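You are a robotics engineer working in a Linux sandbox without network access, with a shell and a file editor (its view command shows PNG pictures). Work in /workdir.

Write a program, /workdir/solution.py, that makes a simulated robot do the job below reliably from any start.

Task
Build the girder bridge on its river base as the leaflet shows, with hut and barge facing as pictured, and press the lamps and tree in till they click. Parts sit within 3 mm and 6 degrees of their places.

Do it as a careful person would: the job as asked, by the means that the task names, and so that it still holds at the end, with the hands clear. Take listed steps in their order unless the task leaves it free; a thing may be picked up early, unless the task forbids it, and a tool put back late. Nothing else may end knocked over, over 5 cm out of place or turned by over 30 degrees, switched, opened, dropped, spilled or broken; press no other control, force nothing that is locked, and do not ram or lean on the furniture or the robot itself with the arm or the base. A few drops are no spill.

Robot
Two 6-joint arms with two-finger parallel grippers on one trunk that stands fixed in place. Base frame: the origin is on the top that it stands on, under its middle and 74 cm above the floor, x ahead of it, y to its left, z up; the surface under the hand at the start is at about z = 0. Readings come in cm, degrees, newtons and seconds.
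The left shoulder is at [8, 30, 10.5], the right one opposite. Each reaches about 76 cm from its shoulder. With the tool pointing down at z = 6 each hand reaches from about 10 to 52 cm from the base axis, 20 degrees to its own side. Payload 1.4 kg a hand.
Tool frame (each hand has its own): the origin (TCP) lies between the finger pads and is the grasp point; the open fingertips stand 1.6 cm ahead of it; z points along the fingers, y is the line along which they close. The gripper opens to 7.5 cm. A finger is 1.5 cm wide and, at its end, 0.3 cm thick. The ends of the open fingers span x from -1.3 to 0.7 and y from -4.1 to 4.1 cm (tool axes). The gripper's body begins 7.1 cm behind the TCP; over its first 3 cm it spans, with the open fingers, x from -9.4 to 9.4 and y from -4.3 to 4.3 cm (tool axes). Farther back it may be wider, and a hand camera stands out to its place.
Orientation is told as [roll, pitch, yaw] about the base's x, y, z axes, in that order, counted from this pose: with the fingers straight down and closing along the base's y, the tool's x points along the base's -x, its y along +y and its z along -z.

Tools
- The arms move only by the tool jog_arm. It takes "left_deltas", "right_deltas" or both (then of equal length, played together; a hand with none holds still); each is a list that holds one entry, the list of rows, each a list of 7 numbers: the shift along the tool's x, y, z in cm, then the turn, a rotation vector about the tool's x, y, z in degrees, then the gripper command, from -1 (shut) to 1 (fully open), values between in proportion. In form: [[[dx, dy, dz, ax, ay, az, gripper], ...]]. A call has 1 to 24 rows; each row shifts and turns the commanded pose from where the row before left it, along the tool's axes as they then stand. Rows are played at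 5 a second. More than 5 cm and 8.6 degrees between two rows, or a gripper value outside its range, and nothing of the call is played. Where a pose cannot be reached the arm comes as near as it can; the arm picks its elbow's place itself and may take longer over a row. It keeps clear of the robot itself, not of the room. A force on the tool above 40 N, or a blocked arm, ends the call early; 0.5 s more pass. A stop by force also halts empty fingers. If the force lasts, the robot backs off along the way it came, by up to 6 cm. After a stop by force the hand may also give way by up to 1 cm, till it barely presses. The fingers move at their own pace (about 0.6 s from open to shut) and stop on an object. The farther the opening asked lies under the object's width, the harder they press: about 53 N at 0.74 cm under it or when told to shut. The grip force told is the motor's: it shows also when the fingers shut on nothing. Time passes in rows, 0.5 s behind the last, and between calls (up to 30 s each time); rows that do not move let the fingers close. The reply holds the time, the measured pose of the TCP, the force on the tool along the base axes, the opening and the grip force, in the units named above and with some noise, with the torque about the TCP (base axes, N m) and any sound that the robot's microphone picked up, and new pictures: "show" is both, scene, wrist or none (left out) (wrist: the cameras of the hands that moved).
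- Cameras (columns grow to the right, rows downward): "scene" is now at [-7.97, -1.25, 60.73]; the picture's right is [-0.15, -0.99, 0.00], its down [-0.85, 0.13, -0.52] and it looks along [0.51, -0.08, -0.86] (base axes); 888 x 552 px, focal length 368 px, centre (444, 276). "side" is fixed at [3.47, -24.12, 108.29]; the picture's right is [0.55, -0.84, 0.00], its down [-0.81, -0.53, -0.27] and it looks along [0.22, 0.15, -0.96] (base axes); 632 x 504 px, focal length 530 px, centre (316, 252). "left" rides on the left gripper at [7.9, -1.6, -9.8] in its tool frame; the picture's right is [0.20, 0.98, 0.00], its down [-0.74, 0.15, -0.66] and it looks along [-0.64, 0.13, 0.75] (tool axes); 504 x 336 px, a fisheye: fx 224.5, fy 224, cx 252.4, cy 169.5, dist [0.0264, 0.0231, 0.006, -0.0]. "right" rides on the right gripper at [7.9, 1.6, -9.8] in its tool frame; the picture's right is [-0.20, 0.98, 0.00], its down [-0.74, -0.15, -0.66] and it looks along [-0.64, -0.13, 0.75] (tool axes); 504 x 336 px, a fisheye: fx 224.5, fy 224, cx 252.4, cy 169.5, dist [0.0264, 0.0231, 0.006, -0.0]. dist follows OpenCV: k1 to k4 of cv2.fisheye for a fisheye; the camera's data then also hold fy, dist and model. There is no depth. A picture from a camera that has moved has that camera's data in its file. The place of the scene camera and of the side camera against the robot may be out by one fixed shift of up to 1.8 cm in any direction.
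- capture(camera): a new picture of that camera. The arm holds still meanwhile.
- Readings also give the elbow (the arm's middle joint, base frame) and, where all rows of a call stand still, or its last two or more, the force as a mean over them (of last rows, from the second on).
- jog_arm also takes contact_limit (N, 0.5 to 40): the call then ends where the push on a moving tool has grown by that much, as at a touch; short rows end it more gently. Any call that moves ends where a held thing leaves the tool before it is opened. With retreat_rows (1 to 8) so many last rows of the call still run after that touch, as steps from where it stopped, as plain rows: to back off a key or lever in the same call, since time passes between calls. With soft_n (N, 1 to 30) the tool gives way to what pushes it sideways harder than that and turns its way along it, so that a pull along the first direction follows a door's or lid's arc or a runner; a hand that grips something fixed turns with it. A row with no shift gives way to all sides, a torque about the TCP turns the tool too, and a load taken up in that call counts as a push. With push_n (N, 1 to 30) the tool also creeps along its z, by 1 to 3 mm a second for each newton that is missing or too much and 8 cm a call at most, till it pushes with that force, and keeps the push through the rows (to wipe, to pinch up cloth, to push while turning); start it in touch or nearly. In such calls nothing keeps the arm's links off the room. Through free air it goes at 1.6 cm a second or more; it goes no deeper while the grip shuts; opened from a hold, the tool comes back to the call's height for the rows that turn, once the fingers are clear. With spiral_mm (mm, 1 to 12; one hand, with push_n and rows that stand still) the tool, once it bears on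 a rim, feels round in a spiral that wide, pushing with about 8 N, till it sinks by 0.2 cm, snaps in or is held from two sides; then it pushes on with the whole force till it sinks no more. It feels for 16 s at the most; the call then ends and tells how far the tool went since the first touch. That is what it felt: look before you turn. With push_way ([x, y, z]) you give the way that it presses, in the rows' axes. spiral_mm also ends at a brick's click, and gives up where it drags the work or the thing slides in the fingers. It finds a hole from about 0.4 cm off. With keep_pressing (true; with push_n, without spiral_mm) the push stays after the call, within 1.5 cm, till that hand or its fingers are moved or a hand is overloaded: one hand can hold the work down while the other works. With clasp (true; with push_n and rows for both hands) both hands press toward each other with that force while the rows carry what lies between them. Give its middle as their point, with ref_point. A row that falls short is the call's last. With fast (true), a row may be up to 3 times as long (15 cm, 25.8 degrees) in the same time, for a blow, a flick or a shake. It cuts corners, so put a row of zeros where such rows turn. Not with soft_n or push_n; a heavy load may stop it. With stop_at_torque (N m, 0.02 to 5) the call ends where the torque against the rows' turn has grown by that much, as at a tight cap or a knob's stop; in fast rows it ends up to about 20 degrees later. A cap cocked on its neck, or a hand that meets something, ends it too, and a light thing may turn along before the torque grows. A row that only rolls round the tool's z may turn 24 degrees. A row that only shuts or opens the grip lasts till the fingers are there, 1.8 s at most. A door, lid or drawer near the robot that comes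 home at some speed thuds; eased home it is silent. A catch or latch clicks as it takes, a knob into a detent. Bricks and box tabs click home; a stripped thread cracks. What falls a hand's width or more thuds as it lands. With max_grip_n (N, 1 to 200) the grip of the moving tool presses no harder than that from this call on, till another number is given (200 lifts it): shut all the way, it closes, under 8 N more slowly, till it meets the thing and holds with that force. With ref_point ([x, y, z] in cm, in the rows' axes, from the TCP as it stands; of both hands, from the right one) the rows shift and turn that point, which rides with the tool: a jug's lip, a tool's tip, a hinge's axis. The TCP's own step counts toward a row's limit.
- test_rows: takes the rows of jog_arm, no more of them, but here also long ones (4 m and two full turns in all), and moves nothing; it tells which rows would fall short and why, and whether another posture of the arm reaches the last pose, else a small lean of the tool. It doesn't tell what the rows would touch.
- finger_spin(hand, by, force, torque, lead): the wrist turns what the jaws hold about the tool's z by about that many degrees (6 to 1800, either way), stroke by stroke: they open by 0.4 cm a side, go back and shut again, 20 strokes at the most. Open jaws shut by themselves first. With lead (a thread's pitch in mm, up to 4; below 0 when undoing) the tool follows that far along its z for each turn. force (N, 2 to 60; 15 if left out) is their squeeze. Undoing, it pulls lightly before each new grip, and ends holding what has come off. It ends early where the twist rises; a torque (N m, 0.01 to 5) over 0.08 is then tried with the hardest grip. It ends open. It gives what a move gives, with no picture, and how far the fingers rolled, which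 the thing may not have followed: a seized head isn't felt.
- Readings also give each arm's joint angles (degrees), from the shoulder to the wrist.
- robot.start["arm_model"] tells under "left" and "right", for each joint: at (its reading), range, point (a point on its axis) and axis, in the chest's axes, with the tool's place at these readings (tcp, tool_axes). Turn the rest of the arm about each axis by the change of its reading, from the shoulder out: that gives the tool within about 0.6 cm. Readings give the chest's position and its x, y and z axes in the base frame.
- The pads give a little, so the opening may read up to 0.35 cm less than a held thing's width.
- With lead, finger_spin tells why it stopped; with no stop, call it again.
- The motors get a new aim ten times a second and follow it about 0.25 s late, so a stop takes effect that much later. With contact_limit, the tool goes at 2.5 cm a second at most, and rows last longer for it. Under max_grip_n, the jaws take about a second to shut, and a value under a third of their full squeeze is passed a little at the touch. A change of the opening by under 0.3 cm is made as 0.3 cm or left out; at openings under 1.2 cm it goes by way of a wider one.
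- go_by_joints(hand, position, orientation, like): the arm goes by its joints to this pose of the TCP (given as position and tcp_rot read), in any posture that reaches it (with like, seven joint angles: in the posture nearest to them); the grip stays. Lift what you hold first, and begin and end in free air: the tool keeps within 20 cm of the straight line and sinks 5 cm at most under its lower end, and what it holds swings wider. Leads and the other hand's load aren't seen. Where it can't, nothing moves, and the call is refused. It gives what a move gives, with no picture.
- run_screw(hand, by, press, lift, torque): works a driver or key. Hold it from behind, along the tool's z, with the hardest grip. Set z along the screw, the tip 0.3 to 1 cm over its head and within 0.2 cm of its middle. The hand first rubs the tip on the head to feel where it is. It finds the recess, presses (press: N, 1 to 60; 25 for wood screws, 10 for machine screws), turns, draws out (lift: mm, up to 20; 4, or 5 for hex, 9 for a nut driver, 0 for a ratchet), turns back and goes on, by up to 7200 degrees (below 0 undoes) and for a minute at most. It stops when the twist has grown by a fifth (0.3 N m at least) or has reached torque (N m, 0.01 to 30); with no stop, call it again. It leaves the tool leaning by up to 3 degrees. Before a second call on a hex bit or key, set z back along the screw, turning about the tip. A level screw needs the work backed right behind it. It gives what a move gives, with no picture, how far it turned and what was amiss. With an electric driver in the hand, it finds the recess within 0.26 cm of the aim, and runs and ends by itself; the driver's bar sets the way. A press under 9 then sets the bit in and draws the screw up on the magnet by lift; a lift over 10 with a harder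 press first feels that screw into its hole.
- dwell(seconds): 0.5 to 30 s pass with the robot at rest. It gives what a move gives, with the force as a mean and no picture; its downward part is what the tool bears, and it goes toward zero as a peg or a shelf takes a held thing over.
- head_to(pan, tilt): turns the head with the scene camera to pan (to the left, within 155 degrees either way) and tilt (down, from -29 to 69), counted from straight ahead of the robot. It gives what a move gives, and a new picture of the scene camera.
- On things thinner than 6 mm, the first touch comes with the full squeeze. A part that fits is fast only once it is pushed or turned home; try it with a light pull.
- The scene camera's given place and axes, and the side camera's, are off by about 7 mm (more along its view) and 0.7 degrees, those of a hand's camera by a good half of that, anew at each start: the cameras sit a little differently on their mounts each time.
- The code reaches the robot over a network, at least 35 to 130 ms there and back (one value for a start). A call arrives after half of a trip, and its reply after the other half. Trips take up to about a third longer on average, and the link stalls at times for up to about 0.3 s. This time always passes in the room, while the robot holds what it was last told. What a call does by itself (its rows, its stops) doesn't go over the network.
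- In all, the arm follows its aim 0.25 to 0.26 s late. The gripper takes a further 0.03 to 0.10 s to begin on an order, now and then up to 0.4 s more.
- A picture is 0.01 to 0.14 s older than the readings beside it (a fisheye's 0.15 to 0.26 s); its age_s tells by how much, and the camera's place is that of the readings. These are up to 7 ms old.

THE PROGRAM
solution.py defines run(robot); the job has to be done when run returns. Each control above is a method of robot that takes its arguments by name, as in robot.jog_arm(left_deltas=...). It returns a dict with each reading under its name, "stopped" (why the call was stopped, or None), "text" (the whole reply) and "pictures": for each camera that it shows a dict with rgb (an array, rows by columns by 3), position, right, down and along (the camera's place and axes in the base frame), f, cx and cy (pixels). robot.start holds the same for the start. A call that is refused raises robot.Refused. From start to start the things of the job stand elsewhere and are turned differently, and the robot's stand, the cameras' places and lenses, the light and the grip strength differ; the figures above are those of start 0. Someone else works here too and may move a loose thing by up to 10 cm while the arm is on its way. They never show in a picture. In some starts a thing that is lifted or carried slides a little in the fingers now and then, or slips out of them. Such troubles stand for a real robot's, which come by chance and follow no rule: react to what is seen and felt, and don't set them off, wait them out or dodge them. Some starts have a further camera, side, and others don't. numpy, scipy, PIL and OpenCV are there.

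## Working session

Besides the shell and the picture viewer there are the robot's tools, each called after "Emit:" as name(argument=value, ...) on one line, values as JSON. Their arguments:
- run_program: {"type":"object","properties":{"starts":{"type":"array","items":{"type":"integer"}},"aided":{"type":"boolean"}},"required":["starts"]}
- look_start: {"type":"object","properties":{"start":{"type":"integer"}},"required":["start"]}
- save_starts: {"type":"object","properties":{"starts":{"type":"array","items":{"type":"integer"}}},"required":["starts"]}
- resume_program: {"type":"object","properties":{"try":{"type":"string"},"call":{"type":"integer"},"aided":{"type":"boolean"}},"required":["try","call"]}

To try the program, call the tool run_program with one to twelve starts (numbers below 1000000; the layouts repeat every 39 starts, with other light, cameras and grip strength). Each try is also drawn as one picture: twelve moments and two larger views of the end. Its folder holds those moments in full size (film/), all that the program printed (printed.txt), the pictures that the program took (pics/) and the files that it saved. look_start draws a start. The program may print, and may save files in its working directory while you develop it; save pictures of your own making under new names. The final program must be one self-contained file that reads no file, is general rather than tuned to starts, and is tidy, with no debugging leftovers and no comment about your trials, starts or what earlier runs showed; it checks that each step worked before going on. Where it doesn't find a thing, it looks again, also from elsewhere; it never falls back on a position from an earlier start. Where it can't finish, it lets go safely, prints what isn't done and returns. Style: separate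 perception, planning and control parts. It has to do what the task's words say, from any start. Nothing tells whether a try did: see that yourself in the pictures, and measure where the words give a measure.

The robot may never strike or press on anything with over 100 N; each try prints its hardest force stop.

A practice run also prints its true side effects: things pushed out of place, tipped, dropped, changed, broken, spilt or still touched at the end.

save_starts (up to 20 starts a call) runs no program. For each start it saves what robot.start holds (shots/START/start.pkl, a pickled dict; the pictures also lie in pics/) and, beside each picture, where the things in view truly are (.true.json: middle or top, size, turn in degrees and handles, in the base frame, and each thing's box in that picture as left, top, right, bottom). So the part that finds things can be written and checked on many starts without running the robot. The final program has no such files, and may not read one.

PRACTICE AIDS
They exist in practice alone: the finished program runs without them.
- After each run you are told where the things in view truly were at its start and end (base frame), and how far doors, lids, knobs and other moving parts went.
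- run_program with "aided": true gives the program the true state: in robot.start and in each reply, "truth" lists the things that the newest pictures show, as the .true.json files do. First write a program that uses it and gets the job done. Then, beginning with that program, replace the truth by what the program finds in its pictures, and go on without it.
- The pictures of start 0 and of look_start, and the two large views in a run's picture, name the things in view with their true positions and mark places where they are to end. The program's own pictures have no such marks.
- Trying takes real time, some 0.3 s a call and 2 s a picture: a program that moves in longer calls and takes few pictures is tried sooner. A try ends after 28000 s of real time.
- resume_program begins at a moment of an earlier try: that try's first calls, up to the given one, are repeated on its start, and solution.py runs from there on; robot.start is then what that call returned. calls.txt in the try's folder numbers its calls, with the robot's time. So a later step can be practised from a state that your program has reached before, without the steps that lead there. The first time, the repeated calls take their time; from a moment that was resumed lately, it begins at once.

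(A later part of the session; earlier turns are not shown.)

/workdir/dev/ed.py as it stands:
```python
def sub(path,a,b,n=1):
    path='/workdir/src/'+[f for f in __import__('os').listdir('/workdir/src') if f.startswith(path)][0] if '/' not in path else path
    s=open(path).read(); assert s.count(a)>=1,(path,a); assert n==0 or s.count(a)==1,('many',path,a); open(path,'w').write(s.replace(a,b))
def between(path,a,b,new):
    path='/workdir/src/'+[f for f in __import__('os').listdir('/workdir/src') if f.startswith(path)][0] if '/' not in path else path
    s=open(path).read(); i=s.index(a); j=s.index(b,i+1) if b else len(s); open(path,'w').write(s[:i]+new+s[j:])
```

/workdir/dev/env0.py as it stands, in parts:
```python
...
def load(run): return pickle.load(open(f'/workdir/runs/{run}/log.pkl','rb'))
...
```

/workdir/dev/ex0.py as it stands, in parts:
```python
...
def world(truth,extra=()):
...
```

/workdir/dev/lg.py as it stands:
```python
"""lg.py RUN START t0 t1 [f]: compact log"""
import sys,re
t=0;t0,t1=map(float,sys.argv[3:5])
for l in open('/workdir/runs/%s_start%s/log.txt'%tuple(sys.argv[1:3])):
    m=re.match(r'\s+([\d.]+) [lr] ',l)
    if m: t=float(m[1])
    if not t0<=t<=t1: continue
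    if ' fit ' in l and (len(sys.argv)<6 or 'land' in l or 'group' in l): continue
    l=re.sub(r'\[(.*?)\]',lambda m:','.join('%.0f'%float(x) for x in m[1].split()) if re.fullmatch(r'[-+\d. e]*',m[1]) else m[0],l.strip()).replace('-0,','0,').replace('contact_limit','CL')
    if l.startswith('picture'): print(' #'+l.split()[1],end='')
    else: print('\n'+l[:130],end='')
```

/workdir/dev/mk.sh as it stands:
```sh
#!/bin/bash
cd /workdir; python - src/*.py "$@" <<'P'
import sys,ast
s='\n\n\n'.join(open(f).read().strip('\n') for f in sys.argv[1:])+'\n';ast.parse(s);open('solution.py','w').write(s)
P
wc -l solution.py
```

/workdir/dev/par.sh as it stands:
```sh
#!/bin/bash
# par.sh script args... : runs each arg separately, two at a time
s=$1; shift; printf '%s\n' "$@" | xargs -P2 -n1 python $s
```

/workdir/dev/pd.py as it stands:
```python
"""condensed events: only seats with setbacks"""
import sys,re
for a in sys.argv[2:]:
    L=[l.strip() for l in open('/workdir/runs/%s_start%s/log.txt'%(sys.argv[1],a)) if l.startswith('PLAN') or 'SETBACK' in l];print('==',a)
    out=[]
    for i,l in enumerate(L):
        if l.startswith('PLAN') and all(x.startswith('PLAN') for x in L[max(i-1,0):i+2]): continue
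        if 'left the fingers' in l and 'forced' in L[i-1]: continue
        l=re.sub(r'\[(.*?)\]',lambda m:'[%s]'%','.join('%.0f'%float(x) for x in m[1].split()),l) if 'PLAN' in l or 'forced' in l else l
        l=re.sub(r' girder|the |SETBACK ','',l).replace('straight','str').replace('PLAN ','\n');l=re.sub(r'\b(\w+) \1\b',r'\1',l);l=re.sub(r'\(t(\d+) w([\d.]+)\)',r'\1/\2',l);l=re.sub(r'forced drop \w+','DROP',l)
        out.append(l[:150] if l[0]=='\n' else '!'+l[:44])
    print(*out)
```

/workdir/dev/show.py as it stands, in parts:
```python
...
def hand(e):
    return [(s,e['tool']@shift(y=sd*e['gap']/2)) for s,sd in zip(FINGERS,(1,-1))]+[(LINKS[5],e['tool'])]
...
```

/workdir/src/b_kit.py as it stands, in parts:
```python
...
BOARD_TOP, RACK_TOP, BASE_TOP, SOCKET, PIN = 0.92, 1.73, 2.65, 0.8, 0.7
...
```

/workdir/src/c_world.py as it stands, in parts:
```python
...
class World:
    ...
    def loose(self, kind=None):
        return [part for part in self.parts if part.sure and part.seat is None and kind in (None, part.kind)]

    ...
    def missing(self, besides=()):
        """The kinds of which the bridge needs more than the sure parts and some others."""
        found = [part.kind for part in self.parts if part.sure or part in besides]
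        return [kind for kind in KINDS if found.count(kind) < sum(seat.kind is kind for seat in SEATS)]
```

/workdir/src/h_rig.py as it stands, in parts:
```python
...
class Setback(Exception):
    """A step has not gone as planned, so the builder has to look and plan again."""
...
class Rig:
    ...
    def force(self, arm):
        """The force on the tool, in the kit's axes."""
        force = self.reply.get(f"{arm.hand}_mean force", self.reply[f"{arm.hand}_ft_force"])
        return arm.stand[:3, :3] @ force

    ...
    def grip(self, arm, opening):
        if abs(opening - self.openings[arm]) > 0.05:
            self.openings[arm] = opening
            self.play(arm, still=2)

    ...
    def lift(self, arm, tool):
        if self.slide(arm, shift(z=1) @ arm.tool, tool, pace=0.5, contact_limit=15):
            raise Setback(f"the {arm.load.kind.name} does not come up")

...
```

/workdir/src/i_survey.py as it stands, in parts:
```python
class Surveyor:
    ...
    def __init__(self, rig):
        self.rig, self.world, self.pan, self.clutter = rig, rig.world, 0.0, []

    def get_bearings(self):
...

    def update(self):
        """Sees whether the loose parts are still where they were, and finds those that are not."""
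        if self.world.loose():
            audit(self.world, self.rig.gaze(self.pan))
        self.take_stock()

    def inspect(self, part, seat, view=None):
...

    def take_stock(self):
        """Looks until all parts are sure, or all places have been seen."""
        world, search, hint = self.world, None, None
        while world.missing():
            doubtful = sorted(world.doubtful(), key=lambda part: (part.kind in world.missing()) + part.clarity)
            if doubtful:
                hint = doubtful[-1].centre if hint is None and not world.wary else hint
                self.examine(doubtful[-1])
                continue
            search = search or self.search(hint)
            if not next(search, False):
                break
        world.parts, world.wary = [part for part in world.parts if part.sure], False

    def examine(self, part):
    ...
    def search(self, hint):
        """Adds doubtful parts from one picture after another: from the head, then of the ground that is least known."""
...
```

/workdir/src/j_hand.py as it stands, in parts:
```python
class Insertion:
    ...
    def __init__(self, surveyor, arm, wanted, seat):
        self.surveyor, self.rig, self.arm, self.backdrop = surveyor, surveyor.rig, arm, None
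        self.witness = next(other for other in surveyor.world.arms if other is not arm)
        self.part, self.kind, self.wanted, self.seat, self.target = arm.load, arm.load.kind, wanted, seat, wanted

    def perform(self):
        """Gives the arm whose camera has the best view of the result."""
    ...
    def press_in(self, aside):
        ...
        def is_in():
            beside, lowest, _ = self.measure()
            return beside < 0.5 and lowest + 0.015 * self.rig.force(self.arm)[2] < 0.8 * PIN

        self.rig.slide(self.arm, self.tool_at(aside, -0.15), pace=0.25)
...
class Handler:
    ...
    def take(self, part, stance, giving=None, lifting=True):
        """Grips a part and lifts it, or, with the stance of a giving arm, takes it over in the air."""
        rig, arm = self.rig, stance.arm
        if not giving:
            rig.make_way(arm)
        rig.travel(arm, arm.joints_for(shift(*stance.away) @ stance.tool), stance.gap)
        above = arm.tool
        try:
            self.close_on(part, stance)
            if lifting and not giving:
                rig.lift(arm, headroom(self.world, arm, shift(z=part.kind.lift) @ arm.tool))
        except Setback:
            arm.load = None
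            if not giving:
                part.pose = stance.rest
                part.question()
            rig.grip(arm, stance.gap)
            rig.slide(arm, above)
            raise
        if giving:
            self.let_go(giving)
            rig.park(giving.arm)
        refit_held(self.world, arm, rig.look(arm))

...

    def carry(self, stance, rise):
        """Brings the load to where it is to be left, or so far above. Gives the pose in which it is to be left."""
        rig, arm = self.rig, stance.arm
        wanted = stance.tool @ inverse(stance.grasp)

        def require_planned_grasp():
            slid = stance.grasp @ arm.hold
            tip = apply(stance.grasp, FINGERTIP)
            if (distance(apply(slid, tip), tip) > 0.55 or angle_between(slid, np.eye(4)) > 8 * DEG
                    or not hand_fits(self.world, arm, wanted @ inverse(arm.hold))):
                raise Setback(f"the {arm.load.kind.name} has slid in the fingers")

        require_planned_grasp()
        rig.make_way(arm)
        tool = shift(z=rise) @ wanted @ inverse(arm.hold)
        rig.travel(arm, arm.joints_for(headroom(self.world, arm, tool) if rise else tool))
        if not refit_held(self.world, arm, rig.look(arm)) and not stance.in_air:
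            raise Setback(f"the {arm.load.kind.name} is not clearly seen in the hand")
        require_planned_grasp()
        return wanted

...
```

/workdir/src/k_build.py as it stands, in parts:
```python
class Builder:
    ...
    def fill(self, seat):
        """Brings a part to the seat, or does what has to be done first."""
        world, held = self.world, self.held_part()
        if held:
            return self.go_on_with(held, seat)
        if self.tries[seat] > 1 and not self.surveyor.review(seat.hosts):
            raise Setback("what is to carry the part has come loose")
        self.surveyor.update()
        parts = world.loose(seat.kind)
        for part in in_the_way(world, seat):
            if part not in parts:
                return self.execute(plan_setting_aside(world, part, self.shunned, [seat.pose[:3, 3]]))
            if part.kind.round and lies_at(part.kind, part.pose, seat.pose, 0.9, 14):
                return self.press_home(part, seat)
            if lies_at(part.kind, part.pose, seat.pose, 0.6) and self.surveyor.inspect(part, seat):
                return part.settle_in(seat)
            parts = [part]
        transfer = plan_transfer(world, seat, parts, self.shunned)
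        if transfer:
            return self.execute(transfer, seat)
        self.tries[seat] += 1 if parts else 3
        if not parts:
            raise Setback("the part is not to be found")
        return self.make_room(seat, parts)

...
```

```bash
cd /workdir/dev; python - <<'E'
from ed import *
sub('j_','''        self.part, self.kind, self.wanted, self.seat, self.target = arm.load, arm.load.kind, wanted, seat, wanted
''','''        self.part, self.kind, self.wanted, self.seat, self.target = arm.load, arm.load.kind, wanted, seat, wanted
        self.rim = PIN + 0.3  # a pin's height on the rim as the pictures give it: that of its highest landing
''')
sub('j_','''            return beside < 0.5 and lowest + 0.015 * self.rig.force(self.arm)[2] < 0.8 * PIN
''','''            height = lowest + 0.015 * self.rig.force(self.arm)[2]
            self.rim = np.clip(height, self.rim, PIN + 0.5)
            return beside < 0.5 and height < self.rim - 0.4
''')
sub('j_','''            if lifting and not giving:
                rig.lift(''','''            if giving:
                self.loosen(giving)
            elif lifting:
                rig.lift(''')
sub('j_','''    def carry(self, stance, rise):''','''    def loosen(self, giving):
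        """Opens the giving hand. If the taking hand has caught one of its fingers, it grips the part again."""
        self.rig.grip(giving.arm, giving.gap)
        if giving.arm.gap < giving.gap - 0.8:
            self.rig.grip(giving.arm, 0)
            raise Setback("the hands are in each other's way")

    def carry(self, stance, rise):''')
sub('i_','''        self.rig, self.world, self.pan, self.clutter = rig, rig.world, 0.0, []
''','''        self.rig, self.world, self.pan, self.clutter, self.unfound = rig, rig.world, 0.0, [], []
''')
sub('i_','''    def update(self):''','''    def update(self, wanted):''')
sub('i_','''        self.take_stock()
''','''        self.take_stock(wanted)
''')
sub('i_','''    def take_stock(self):
        """Looks until all parts are sure, or all places have been seen."""
''','''    def take_stock(self, wanted):
        """Looks until all parts are sure, or all places have been seen.

        What has been sought in vain is sought again only when there is no part of the wanted kind.
        """
''')
sub('i_','''            search = search or self.search(hint)
            if not next(search, False):
                break
''','''            search = search or self.search(hint)
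            if (world.missing() == self.unfound and world.loose(wanted)) or not next(search, False):
                self.unfound = world.missing()
                break
''')
sub('k_','self.surveyor.update()','self.surveyor.update(seat.kind)')
E
cd ..; awk 'length>120' src/*.py; dev/mk.sh; python dev/lint.py; cd dev;  python pd.py 020 275 278 279 286 287 290 291 292 308; grep -c thud ../runs/020_*/log.txt | tr '\n' ' '; grep -c "heard: snap" ../runs/020_*/log.txt | tr '\n' ' '
```

```text
2774 solution.py
unused ['_', 'run', '__init__']
undefined {'setback', 'refusal'}
== 275

left abutment [-0,-46,5] t8 1.8 l36/5.6 l35/5.6 t=395 !a pose is out of reach 
left abutment [0,-46,5] t10 1.8 l25/4.4 l35/4.4 t=411
== 278

right pier [-25,-44,1] t86 11.6 r4/4.2 r7/4.2 l53/5.0 l30/5.0 t=498 !pier has left fingers 
right pier [-25,-44,1] t83 11.2 l28/5.0 l55/5.0 l10/2.8 l10/2.8 t=546 
barge [27,34,2] t2 23.7 l51/2.2 l50/2.2 l0/2.2 l0/2.2 t=1136 !barge has left fingers 
barge [22,33,2] t1 21.3 l50/1.6 l50/1.6 l0/2.2 l0/2.2 t=1168 !barge is not where it was 
None hut [-14,3,3] t1 2.9 l1/3.7 l0/3.7 t=1211 !there is no way to bring part there 
barge [26,41,2] t0 18.3 l61/1.7 l60/1.7 t=1260
== 279

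hut [-25,27,1] t88 21.2 l22/3.7 l23/3.7 r37/3.7 r50/3.7 r30/3.7 r30/3.7 t=1017 !hut has slid in fingers 
hut [-24,27,5] t87 15.4 held l22/3.9 r37/3.7 r50/3.7 r30/3.7 r30/3.7 t=1042 !hut does not rest where it was put 
hut [-17,-21,3] t0 1.6 r30/3.7 r30/3.7 t=1114
== 286

right footing [12,-41,2] t13 4.6 r28/5.6 r35/5.6 t=289 !footing has left fingers 
right footing [12,-41,2] t12 6.0 r33/3.0 r40/3.0 t=325
== 287

front right str [3,35,2] t1 12.1 l40/0.7 l*87/0.7 r*96/0.7 r30/0.7 t=804 !fingers have not closed well on str 
front right str [-17,8,30] t92 10.4 held l*91/0.8 r*91/0.7 r30/0.7 t=865
== 290

middle deck [-15,-0,2] t1 2.0 l1/5.8 l0/5.8 t=523 !deck has left fingers 
middle deck [-15,-0,2] t0 1.3 l0/5.8 l0/5.8 t=558 
barge [-12,14,2] t0 4.3 l0/2.2 l0/2.2 t=1024 !barge has left fingers 
barge [-12,9,2] t1 5.5 l19/2.2 l20/2.2 t=1060
== 291

left abutment [9,-26,5] t0 1.3 r20/4.4 r20/4.4 t=264 !abutment is not clearly seen in hand 
left abutment [3,17,10] t1 4.3 held r20/4.5 t=291 !abutment is not clearly seen in hand 
left abutment [-14,-34,5] t0 1.5 r20/4.4 r20/4.4 t=324 
tree [24,28,4] t0 15.0 l60/2.7 l60/2.7 t=1324 !tree does not go in 
tree [-5,-17,11] t1 10.2 held l63/2.7 t=1445
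== 292

right deck [-34,12,1] t1 3.4 l1/5.8 l0/5.8 t=578 !deck has left fingers 
right deck [-34,12,1] t1 4.2 l10/5.8 l10/5.8 t=617
== 308

right pier [-9,-45,1] t83 11.8 r7/4.2 r7/4.2 l28/5.0 l55/5.0 t=414 !fingers have not closed well on pier 
right pier [-9,-46,1] t83 13.1 r3/5.0 r3/5.0 l23/5.0 l60/5.0 t=452 !pier is not clearly seen in hand 
right pier [3,-6,12] t4 7.0 held l55/5.1 t=544 !pier is not clearly seen in hand 
right pier [3,-5,9] t2 10.1 held l57/5.1 r10/2.8 r10/2.8 t=555 
rear middle bowed [-13,35,4] t3 3.0 r32/0.7 r35/0.7 t=1082 !hand has met something 
rear middle bowed [5,1,13] t0 5.0 held r33/0.8 t=1133
../runs/020_start273/log.txt:0 ../runs/020_start275/log.txt:0 ../runs/020_start278/log.txt:0 ../runs/020_start279/log.txt:0 ../runs/020_start286/log.txt:0 ../runs/020_start287/log.txt:0 ../runs/020_start290/log.txt:1 ../runs/020_start291/log.txt:0 ../runs/020_start292/log.txt:0 ../runs/020_start296/log.txt:0 ../runs/020_start303/log.txt:0 ../runs/020_start308/log.txt:0 ../runs/020_start273/log.txt:0 ../runs/020_start275/log.txt:3 ../runs/020_start278/log.txt:3 ../runs/020_start279/log.txt:3 ../runs/020_start286/log.txt:3 ../runs/020_start287/log.txt:3 ../runs/020_start290/log.txt:3 ../runs/020_start291/log.txt:3 ../runs/020_start292/log.txt:3 ../runs/020_start296/log.txt:3 ../runs/020_start303/log.txt:3 ../runs/020_start308/log.txt:3 
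```

```bash
cd /workdir; cat dev/endm.py; python dev/endm.py 020
```

```text
import sys,glob,cv2,numpy as np,re
run=sys.argv[1]; ims=[]
for d in sorted(glob.glob(f'/workdir/runs/{run}_start*')):
    if len(sys.argv)>2 and d.split('start')[1] not in sys.argv[2:]: continue
    ps=sorted([p for p in glob.glob(d+'/pics/*.png') if 'left' in p or 'right' in p],key=lambda p:int(re.findall(r'(\d+)_[a-z]+\.png',p)[0]))
    im=cv2.imread(ps[-1])[20:290,70:434]
    im=(255*(im/255)**0.7).astype(np.uint8); im=cv2.resize(im,None,fx=1.35,fy=1.35,interpolation=cv2.INTER_CUBIC)
    cv2.putText(im,d.split('start')[1],(5,20),0,0.7,(0,0,255),2); ims.append(im)
while len(ims)%3: ims.append(ims[0]*0)
cv2.imwrite('/workdir/v/a.png',np.vstack([np.hstack(ims[i:i+3]) for i in range(0,len(ims),3)]))
```

View /workdir/v/a.png

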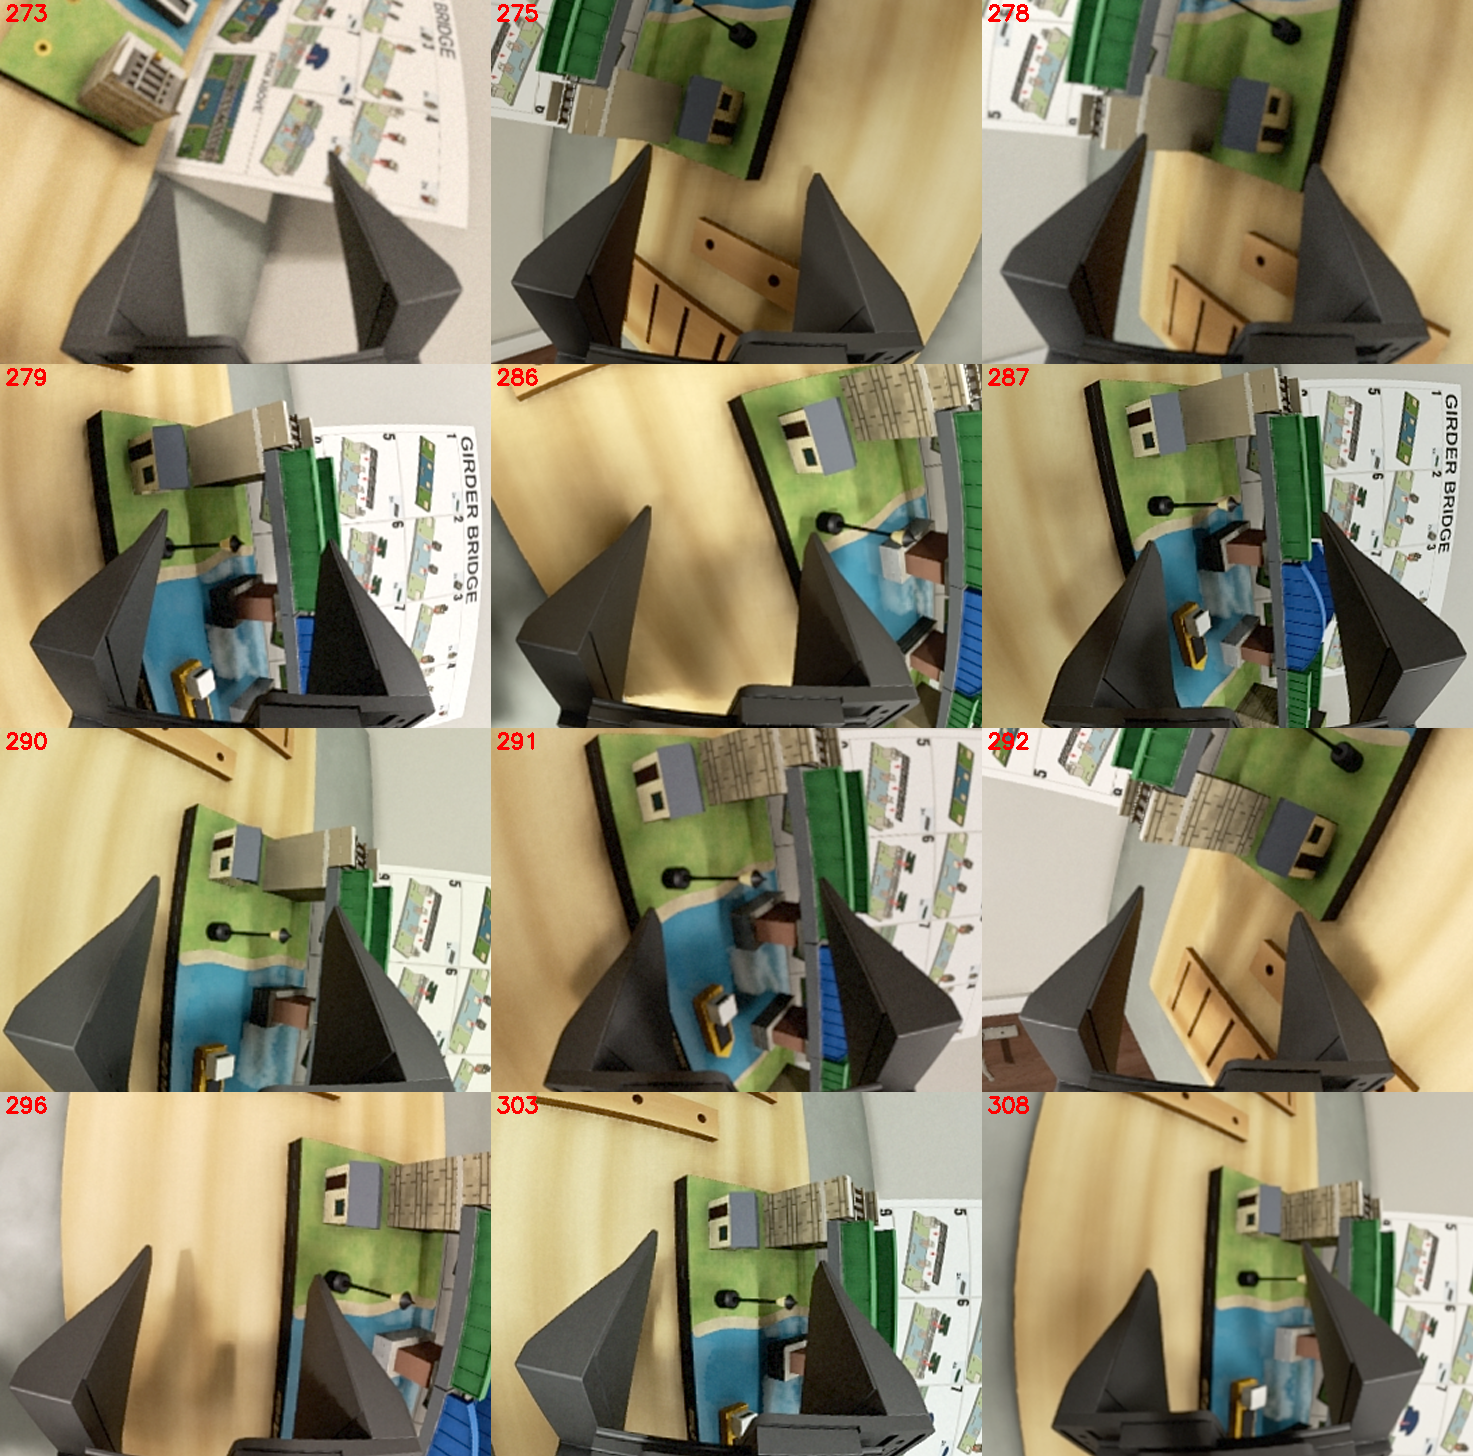

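```bash
cd /workdir/dev; python lg.py 020 291 272 300 f | cut -c1-110 | head -70; echo; python lg.py 020 308 1115 1140 | cut -c1-130
```

```text
273.2 r 7 miss -1,0,1 F 1,0,2 gap 5.81 #38
fit abutment q0.39 n421/0.45 0,0,1,0,0,0
fit abutment q0.39 n421/0.45 0,0,1,0,0,0
274.8 r 0 miss  F 1,0,1 gap 4.37
277.7 r 10 CL miss 0,1,-2 F -5,1,-3 gap 4.34 #39
fit abutment q0.10 n426/0.10 0,0,0,0,0,-0
fit abutment q0.19 n368/0.20 -2,-7,-5,-4,1,1
fit abutment q0.27 n335/0.28 0,-15,-8,-12,1,0
fit abutment q0.27 n334/0.28 0,-15,-8,-12,1,0
fit abutment q0.32 n311/0.34 0,-24,-10,-20,0,0
fit abutment q0.30 n278/0.32 0,-24,-12,-22,0,-0
fit abutment q0.31 n277/0.32 0,-24,-12,-22,0,-0
fit abutment q0.31 n277/0.32 0,-24,-12,-22,0,-0
fit abutment q0.30 n277/0.32 0,-24,-12,-22,0,-0
fit abutment q0.32 n277/0.34 0,-24,-12,-22,0,-0
fit abutment q0.30 n277/0.32 0,-24,-12,-22,0,-0
fit abutment q0.33 n340/0.35 -1,-24,-10,-20,1,4
fit abutment q0.22 n290/0.23 10,-27,-10,-21,-8,-22
fit abutment q0.33 n340/0.35 -1,-24,-10,-20,1,4
fit abutment q0.33 n312/0.35 -1,-25,-11,-22,1,4
282.2 r 14 fast miss -2,0,-3 F 0,0,-2 gap 4.34
289.5 r 29 fast miss 2,-1,4 F -2,-3,-3 gap 4.34 #40
fit abutment q0.12 n423/0.13 0,0,0,0,0,-0
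fit abutment q0.18 n424/0.18 0,5,2,5,1,1
fit abutment q0.25 n350/0.26 -1,-9,-6,-6,0,1
fit abutment q0.26 n353/0.27 -1,-9,-6,-6,0,1
fit abutment q0.28 n310/0.30 0,-18,-10,-15,1,0
fit abutment q0.22 n498/0.23 0,6,6,11,1,-1
fit abutment q0.27 n271/0.30 -1,-29,-11,-25,1,0
fit abutment q0.31 n278/0.33 0,-24,-12,-22,0,-0
fit abutment q0.28 n271/0.30 -1,-29,-11,-25,1,0
fit abutment q0.31 n277/0.32 0,-24,-12,-22,1,-0
fit abutment q0.29 n312/0.31 -1,-24,-10,-20,1,0
fit abutment q0.19 n311/0.20 0,-21,-11,-19,2,-11
fit abutment q0.28 n335/0.30 -6,-29,-8,-21,5,1
fit abutment q0.27 n355/0.28 -6,-30,-8,-21,5,1
fit abutment q0.21 n317/0.23 -5,-20,-8,-15,3,24
SETBACK the abutment is not clearly seen in the hand
291.3 r 0 miss  F -2,-2,-2 gap 4.34 #41
fit abutment q0.13 n425/0.13 0,0,0,0,0,-0
fit abutment q0.17 n432/0.17 -1,5,2,5,0,-0
fit abutment q0.20 n441/0.20 -2,7,3,7,2,1
fit abutment q0.23 n363/0.24 -1,-6,-6,-5,0,1
fit abutment q0.21 n481/0.23 -2,7,5,10,1,1
fit abutment q0.26 n328/0.28 -1,-24,-7,-17,1,0
fit abutment q0.28 n269/0.30 -1,-31,-11,-26,1,0
fit abutment q0.31 n278/0.32 0,-24,-12,-22,0,-0
fit abutment q0.28 n269/0.30 -1,-30,-11,-26,1,0
fit abutment q0.29 n270/0.31 0,-31,-11,-26,1,0
fit abutment q0.28 n270/0.30 -1,-30,-11,-26,1,0
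fit abutment q0.22 n494/0.22 -3,9,2,9,2,3
fit abutment q0.30 n381/0.31 -6,-29,-9,-22,5,1
fit abutment q0.29 n332/0.30 -6,-29,-9,-21,5,1
fit abutment q0.30 n337/0.31 -6,-29,-9,-22,5,1
PLAN left abutment abutment 3,17,10 t1 4.3 held r(t20 w4.5) t=291
293.8 r 2 fast miss 1,0,-2 F 1,1,-1 gap 4.34 #42
fit abutment q0.12 n425/0.13 0,0,0,0,0,-0
fit abutment q0.22 n430/0.22 -1,1,-2,2,1,-0
fit abutment q0.22 n431/0.23 0,1,-2,2,0,-1
fit abutment q0.26 n338/0.27 0,-13,-9,-12,1,0
fit abutment q0.25 n268/0.27 -2,-29,-10,-23,2,-0
fit abutment q0.25 n271/0.27 -2,-29,-10,-23,2,-0
fit abutment q0.31 n277/0.33 0,-24,-12,-22,0,-0
fit abutment q0.31 n278/0.33 0,-24,-12,-22,0,0
fit abutment q0.26 n268/0.27 -2,-29,-10,-24,2,-0
fit abutment q0.30 n278/0.33 0,-24,-12,-22,1,0
fit abutment q0.31 n277/0.33 0,-24,-12,-22,0,0
fit abutment q0.26 n268/0.28 -3,-29,-10,-23,3,-1
fit abutment q0.26 n268/0.28 -3,-29,-10,-23,3,-1


1121.8 l 28 fast miss -3,-1,3 F 0,0,1 gap 7.47 #196
1123.7 r 3 miss 0,4,6 F 2,-2,9 gap 0.59 #197 #198
WITNESS r28 0,11,-1 0,-2,-0
misfit 12,15,19 0,12,17 0,-3,1
1126.9 r 6 miss 1,8,4 F 2,-1,11 gap 0.59 #199 #200
WITNESS r29 0,0,-0 0,-1,-0
misfit 12,15,19 1,12,17 -1,-4,2
1130.0 r 6 miss 2,7,3 F 2,0,14 gap 0.59
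SETBACK the hand has met something
1131.9 r 4 CL miss 0,-3,-3 F 2,1,9 gap 0.59
1133.1 r 0 miss  F 2,0,10 gap 0.59 #201
PLAN rear middle bowed girder bowed girder 5,1,13 t0 5.0 held r(t33 w0.8) t=1133
```

```bash
cd /workdir; sed -n 108,152p src/e_track.py
```

```text
    return True


def fit_part(kind, guess, doubt, view, others, tries=1, most=420, start=None):
    if kind.round:
        doubt = doubt * np.outer(*[(1, 1, 1, 1, 1, 0.01)] * 2)
    levels = blur_levels(view, doubt, guess, kind.shape.radius)
    fits = [Fit(kind.shape, guess, doubt, [(view, others)], levels, start, most) for _ in range(tries)]
    return max(fits, key=lambda fit: fit.quality)


def refit_held(world, arm, view):
    """Measures how the part sits in the fingers. Tells whether it was seen.

    It is taken to have slid only if that suits the picture clearly better. The more is asked, the larger the slide
    is and the more it runs along the line of sight. A girder is seen edge on, so that its slides don't show at all.
    """
    part, guess, bodies = arm.load, arm.tool @ arm.firm_hold, world.bodies([arm.load])
    sight = FINGERTIP - arm.mount[:3, 3]
    tip = arm.tool @ shift(*FINGERTIP) @ turn(1, math.atan2(sight[0], sight[2]))  # z along the line of sight

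    def fit(across, along, sink, swing, wobble, tries, start=None):
        doubt = doubt_of((across, 0.05 * min(wobble, 1), along), (wobble, swing, wobble))
        doubt = carried(doubt, tip, guess) + carried(doubt_of((0, 0, sink), 0), np.eye(4), guess)
        return fit_part(part.kind, guess, doubt, view, bodies, tries, start=start)

    if part.kind in GIRDERS:
        part.pose = fit(0.005, 0.005, 0, 0.05, 0.4, 1).pose
        arm.hold = inverse(arm.tool) @ part.pose
        return True
    unchanged = fit_part(part.kind, arm.tool @ arm.hold, doubt_of(0.005, 0.1), view, bodies)
    best = max(unchanged, fit(0.1, 0.04, 0, 2, 1, 1, unchanged.pose), key=lambda option: option.quality)
    for margin, *freedom in ((0.05, 0.12, 0.05, 0.4, 3, 1, 2), (0.08, 0.4, 0.3, 0, 9, 1, 2),
                             (0.12, 1.0, 1.0, 0, 22, 1, 5), (0.12, 0.4, 0.3, 0, 12, 10, 4)):
        if best.quality < part.clarity - margin:
            slid = fit(*freedom)
            way = unit((inverse(tip) @ slid.pose @ inverse(guess) @ tip)[:3, 3])
            gain = 0.15 if abs(way[2]) > 0.92 else margin
            if slid.quality > best.quality + gain and slid.lit_quality > SEEN + 0.6 * margin:
                best, arm.firm_hold = slid, inverse(arm.tool) @ slid.pose
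    if best.lit_quality < SEEN_IN_HAND:
        return False
    part.pose, part.clarity, arm.hold = best.pose, max(best.quality, 0.5), inverse(arm.tool) @ best.pose
    return True
```

```bash
cd /workdir/dev; python lg.py 020 308 1083 1122 | cut -c1-130; echo ...; python lg.py 020 308 1134 1175 | cut -c1-130; python rl.py 20_308:195p,196p,198p,200p,201p,202p
```

```text
1087.9 r 23 fast miss 1,-1,1 F 2,1,3 gap 1.59
1091.2 r 11 fast miss 2,1,1 F -3,-4,-1 gap 1.59
1092.4 r 0 miss  F 1,1,1 gap 2.11 #192
1095.2 r 7 miss -3,1,1 F -3,-5,-1 gap 2.11
1096.4 r 1 miss 0,1,-0 F -2,-5,-1 gap 2.11 #193
1098.0 r 1 miss 0,1,1 F 1,1,1 gap 2.11
1099.2 r 0 miss  F 1,2,1 gap 0.59
1102.5 r 11 CL miss 1,-2,-0 F -2,-3,-2 gap 0.59 #194
1106.1 r 9 fast miss -1,2,-2 F 3,5,3 gap 0.59
1110.9 r 21 fast miss 2,0,-1 F -1,0,-1 gap 0.59
1114.0 r 10 fast miss 0,0,2 F -2,0,1 gap 0.59 #195
1121.8 l 28 fast miss -3,-1,3 F 0,0,1 gap 7.47 #196
...

1140.8 l 28 fast miss 0,0,-3 F 0,-2,-2 gap 7.47
1142.9 r 5 fast miss -3,-11,-9 F 1,0,0 gap 0.59 #202
1150.2 l 25 fast miss 1,-1,2 F 3,-1,1 gap 7.47 #203
1153.1 r 7 miss 0,-1,-1 F 5,0,1 gap 0.59 #204 #205
WITNESS r24 0,1,-0 0,-2,-0
misfit 1,9,11 -1,-1,10 0,-1,-0
1156.5 r 6 miss -1,1,1 F 4,0,1 gap 0.59 #206 #207
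WITNESS r24 0,0,-0 0,-2,-0
misfit 2,12,13 0,-2,13 0,-1,-0
1159.7 r 5 miss 0,1,1 F 2,0,1 gap 0.59 #208 #209
WITNESS r24 0,0,-0 0,-2,-0
misfit 1,13,13 1,0,13 0,0,0
1162.9 r 5 miss -2,1,-1 F 4,0,2 gap 0.59 #210 #211
WITNESS r24 0,0,-0 0,-2,-0
misfit 1,10,10 -1,0,10 0,0,-0
1165.9 r 6 miss -1,0,0 F 3,0,1 gap 0.59 #212 #213
WITNESS r24 0,0,-0 0,-2,-0
misfit 1,12,13 -1,0,12 0,1,0
1168.9 r 5 miss 1,1,1 F 2,1,1 gap 0.59 #214 #215
WITNESS r24 0,0,-0 0,-2,-0
misfit 1,12,12 1,0,12 0,0,0
1171.9 r 5 miss -1,0,-0 F 4,1,1 gap 0.59 #216 #217
WITNESS r25 0,0,0 0,-2,-0
misfit 1,3,3 0,0,3 0,0,-1
1174.5 r 2 miss -1,1,1 F 3,1,3 gap 0.59 #218 #219
WITNESS r25 0,0,0 0,-2,-0
misfit 1,1,1 0,0,1 0,0,-1
```

View /workdir/v/a.png

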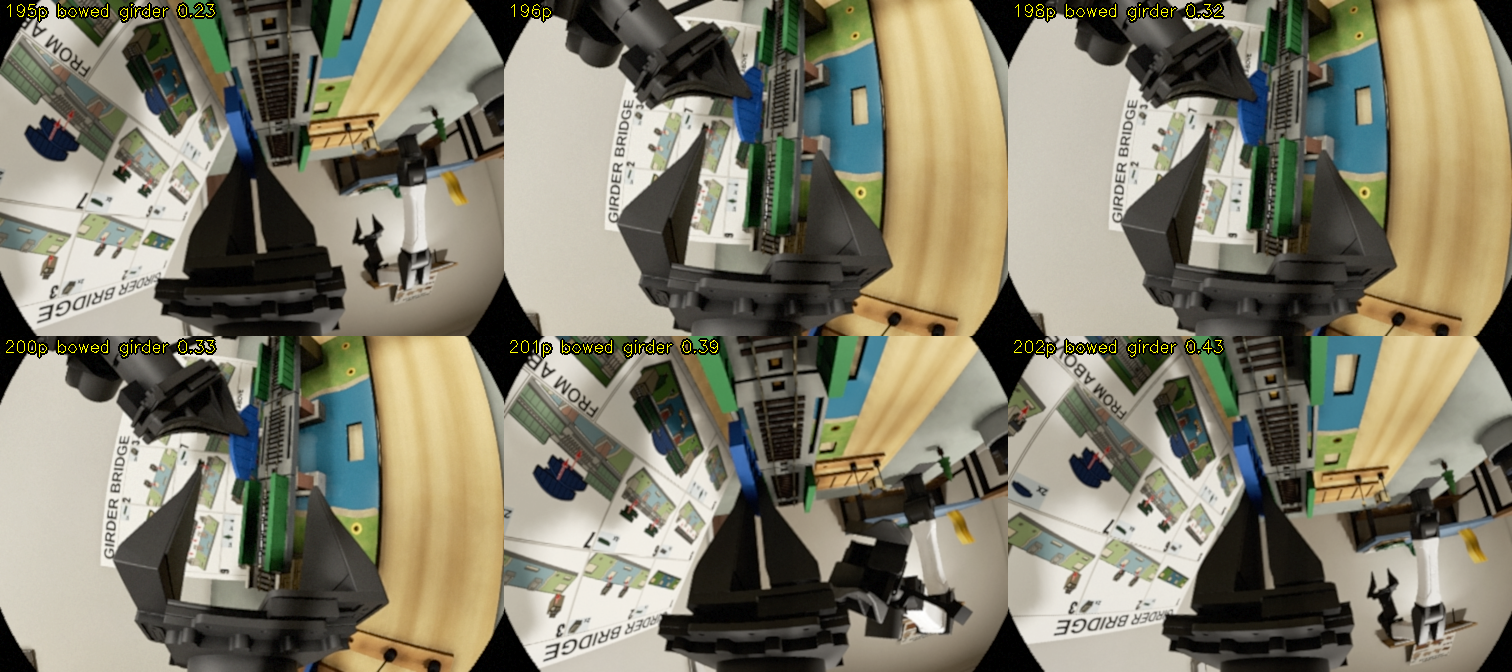

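```bash
cd /workdir; dev/mk.sh; cd dev; time ./par.sh mock.py 14 30 2>&1 | tail -30; cd ..; dev/mk.sh dev/xlog.py; rm -rf src_bak021; cp -r src src_bak021
```

```text
2774 solution.py
The bridge is built.
1077.3999999999992 135.842631579 [('left lamp', 0.5), ('right lamp', 0.5), ('tree', 0.5)]
The bridge is built.
1059.8000000000004 150.370623967 [('left lamp', 0.5), ('right lamp', 0.5), ('tree', 0.4)]
2862 solution.py
real	2m32.190s
user	4m43.496s
sys	0m2.869s
```

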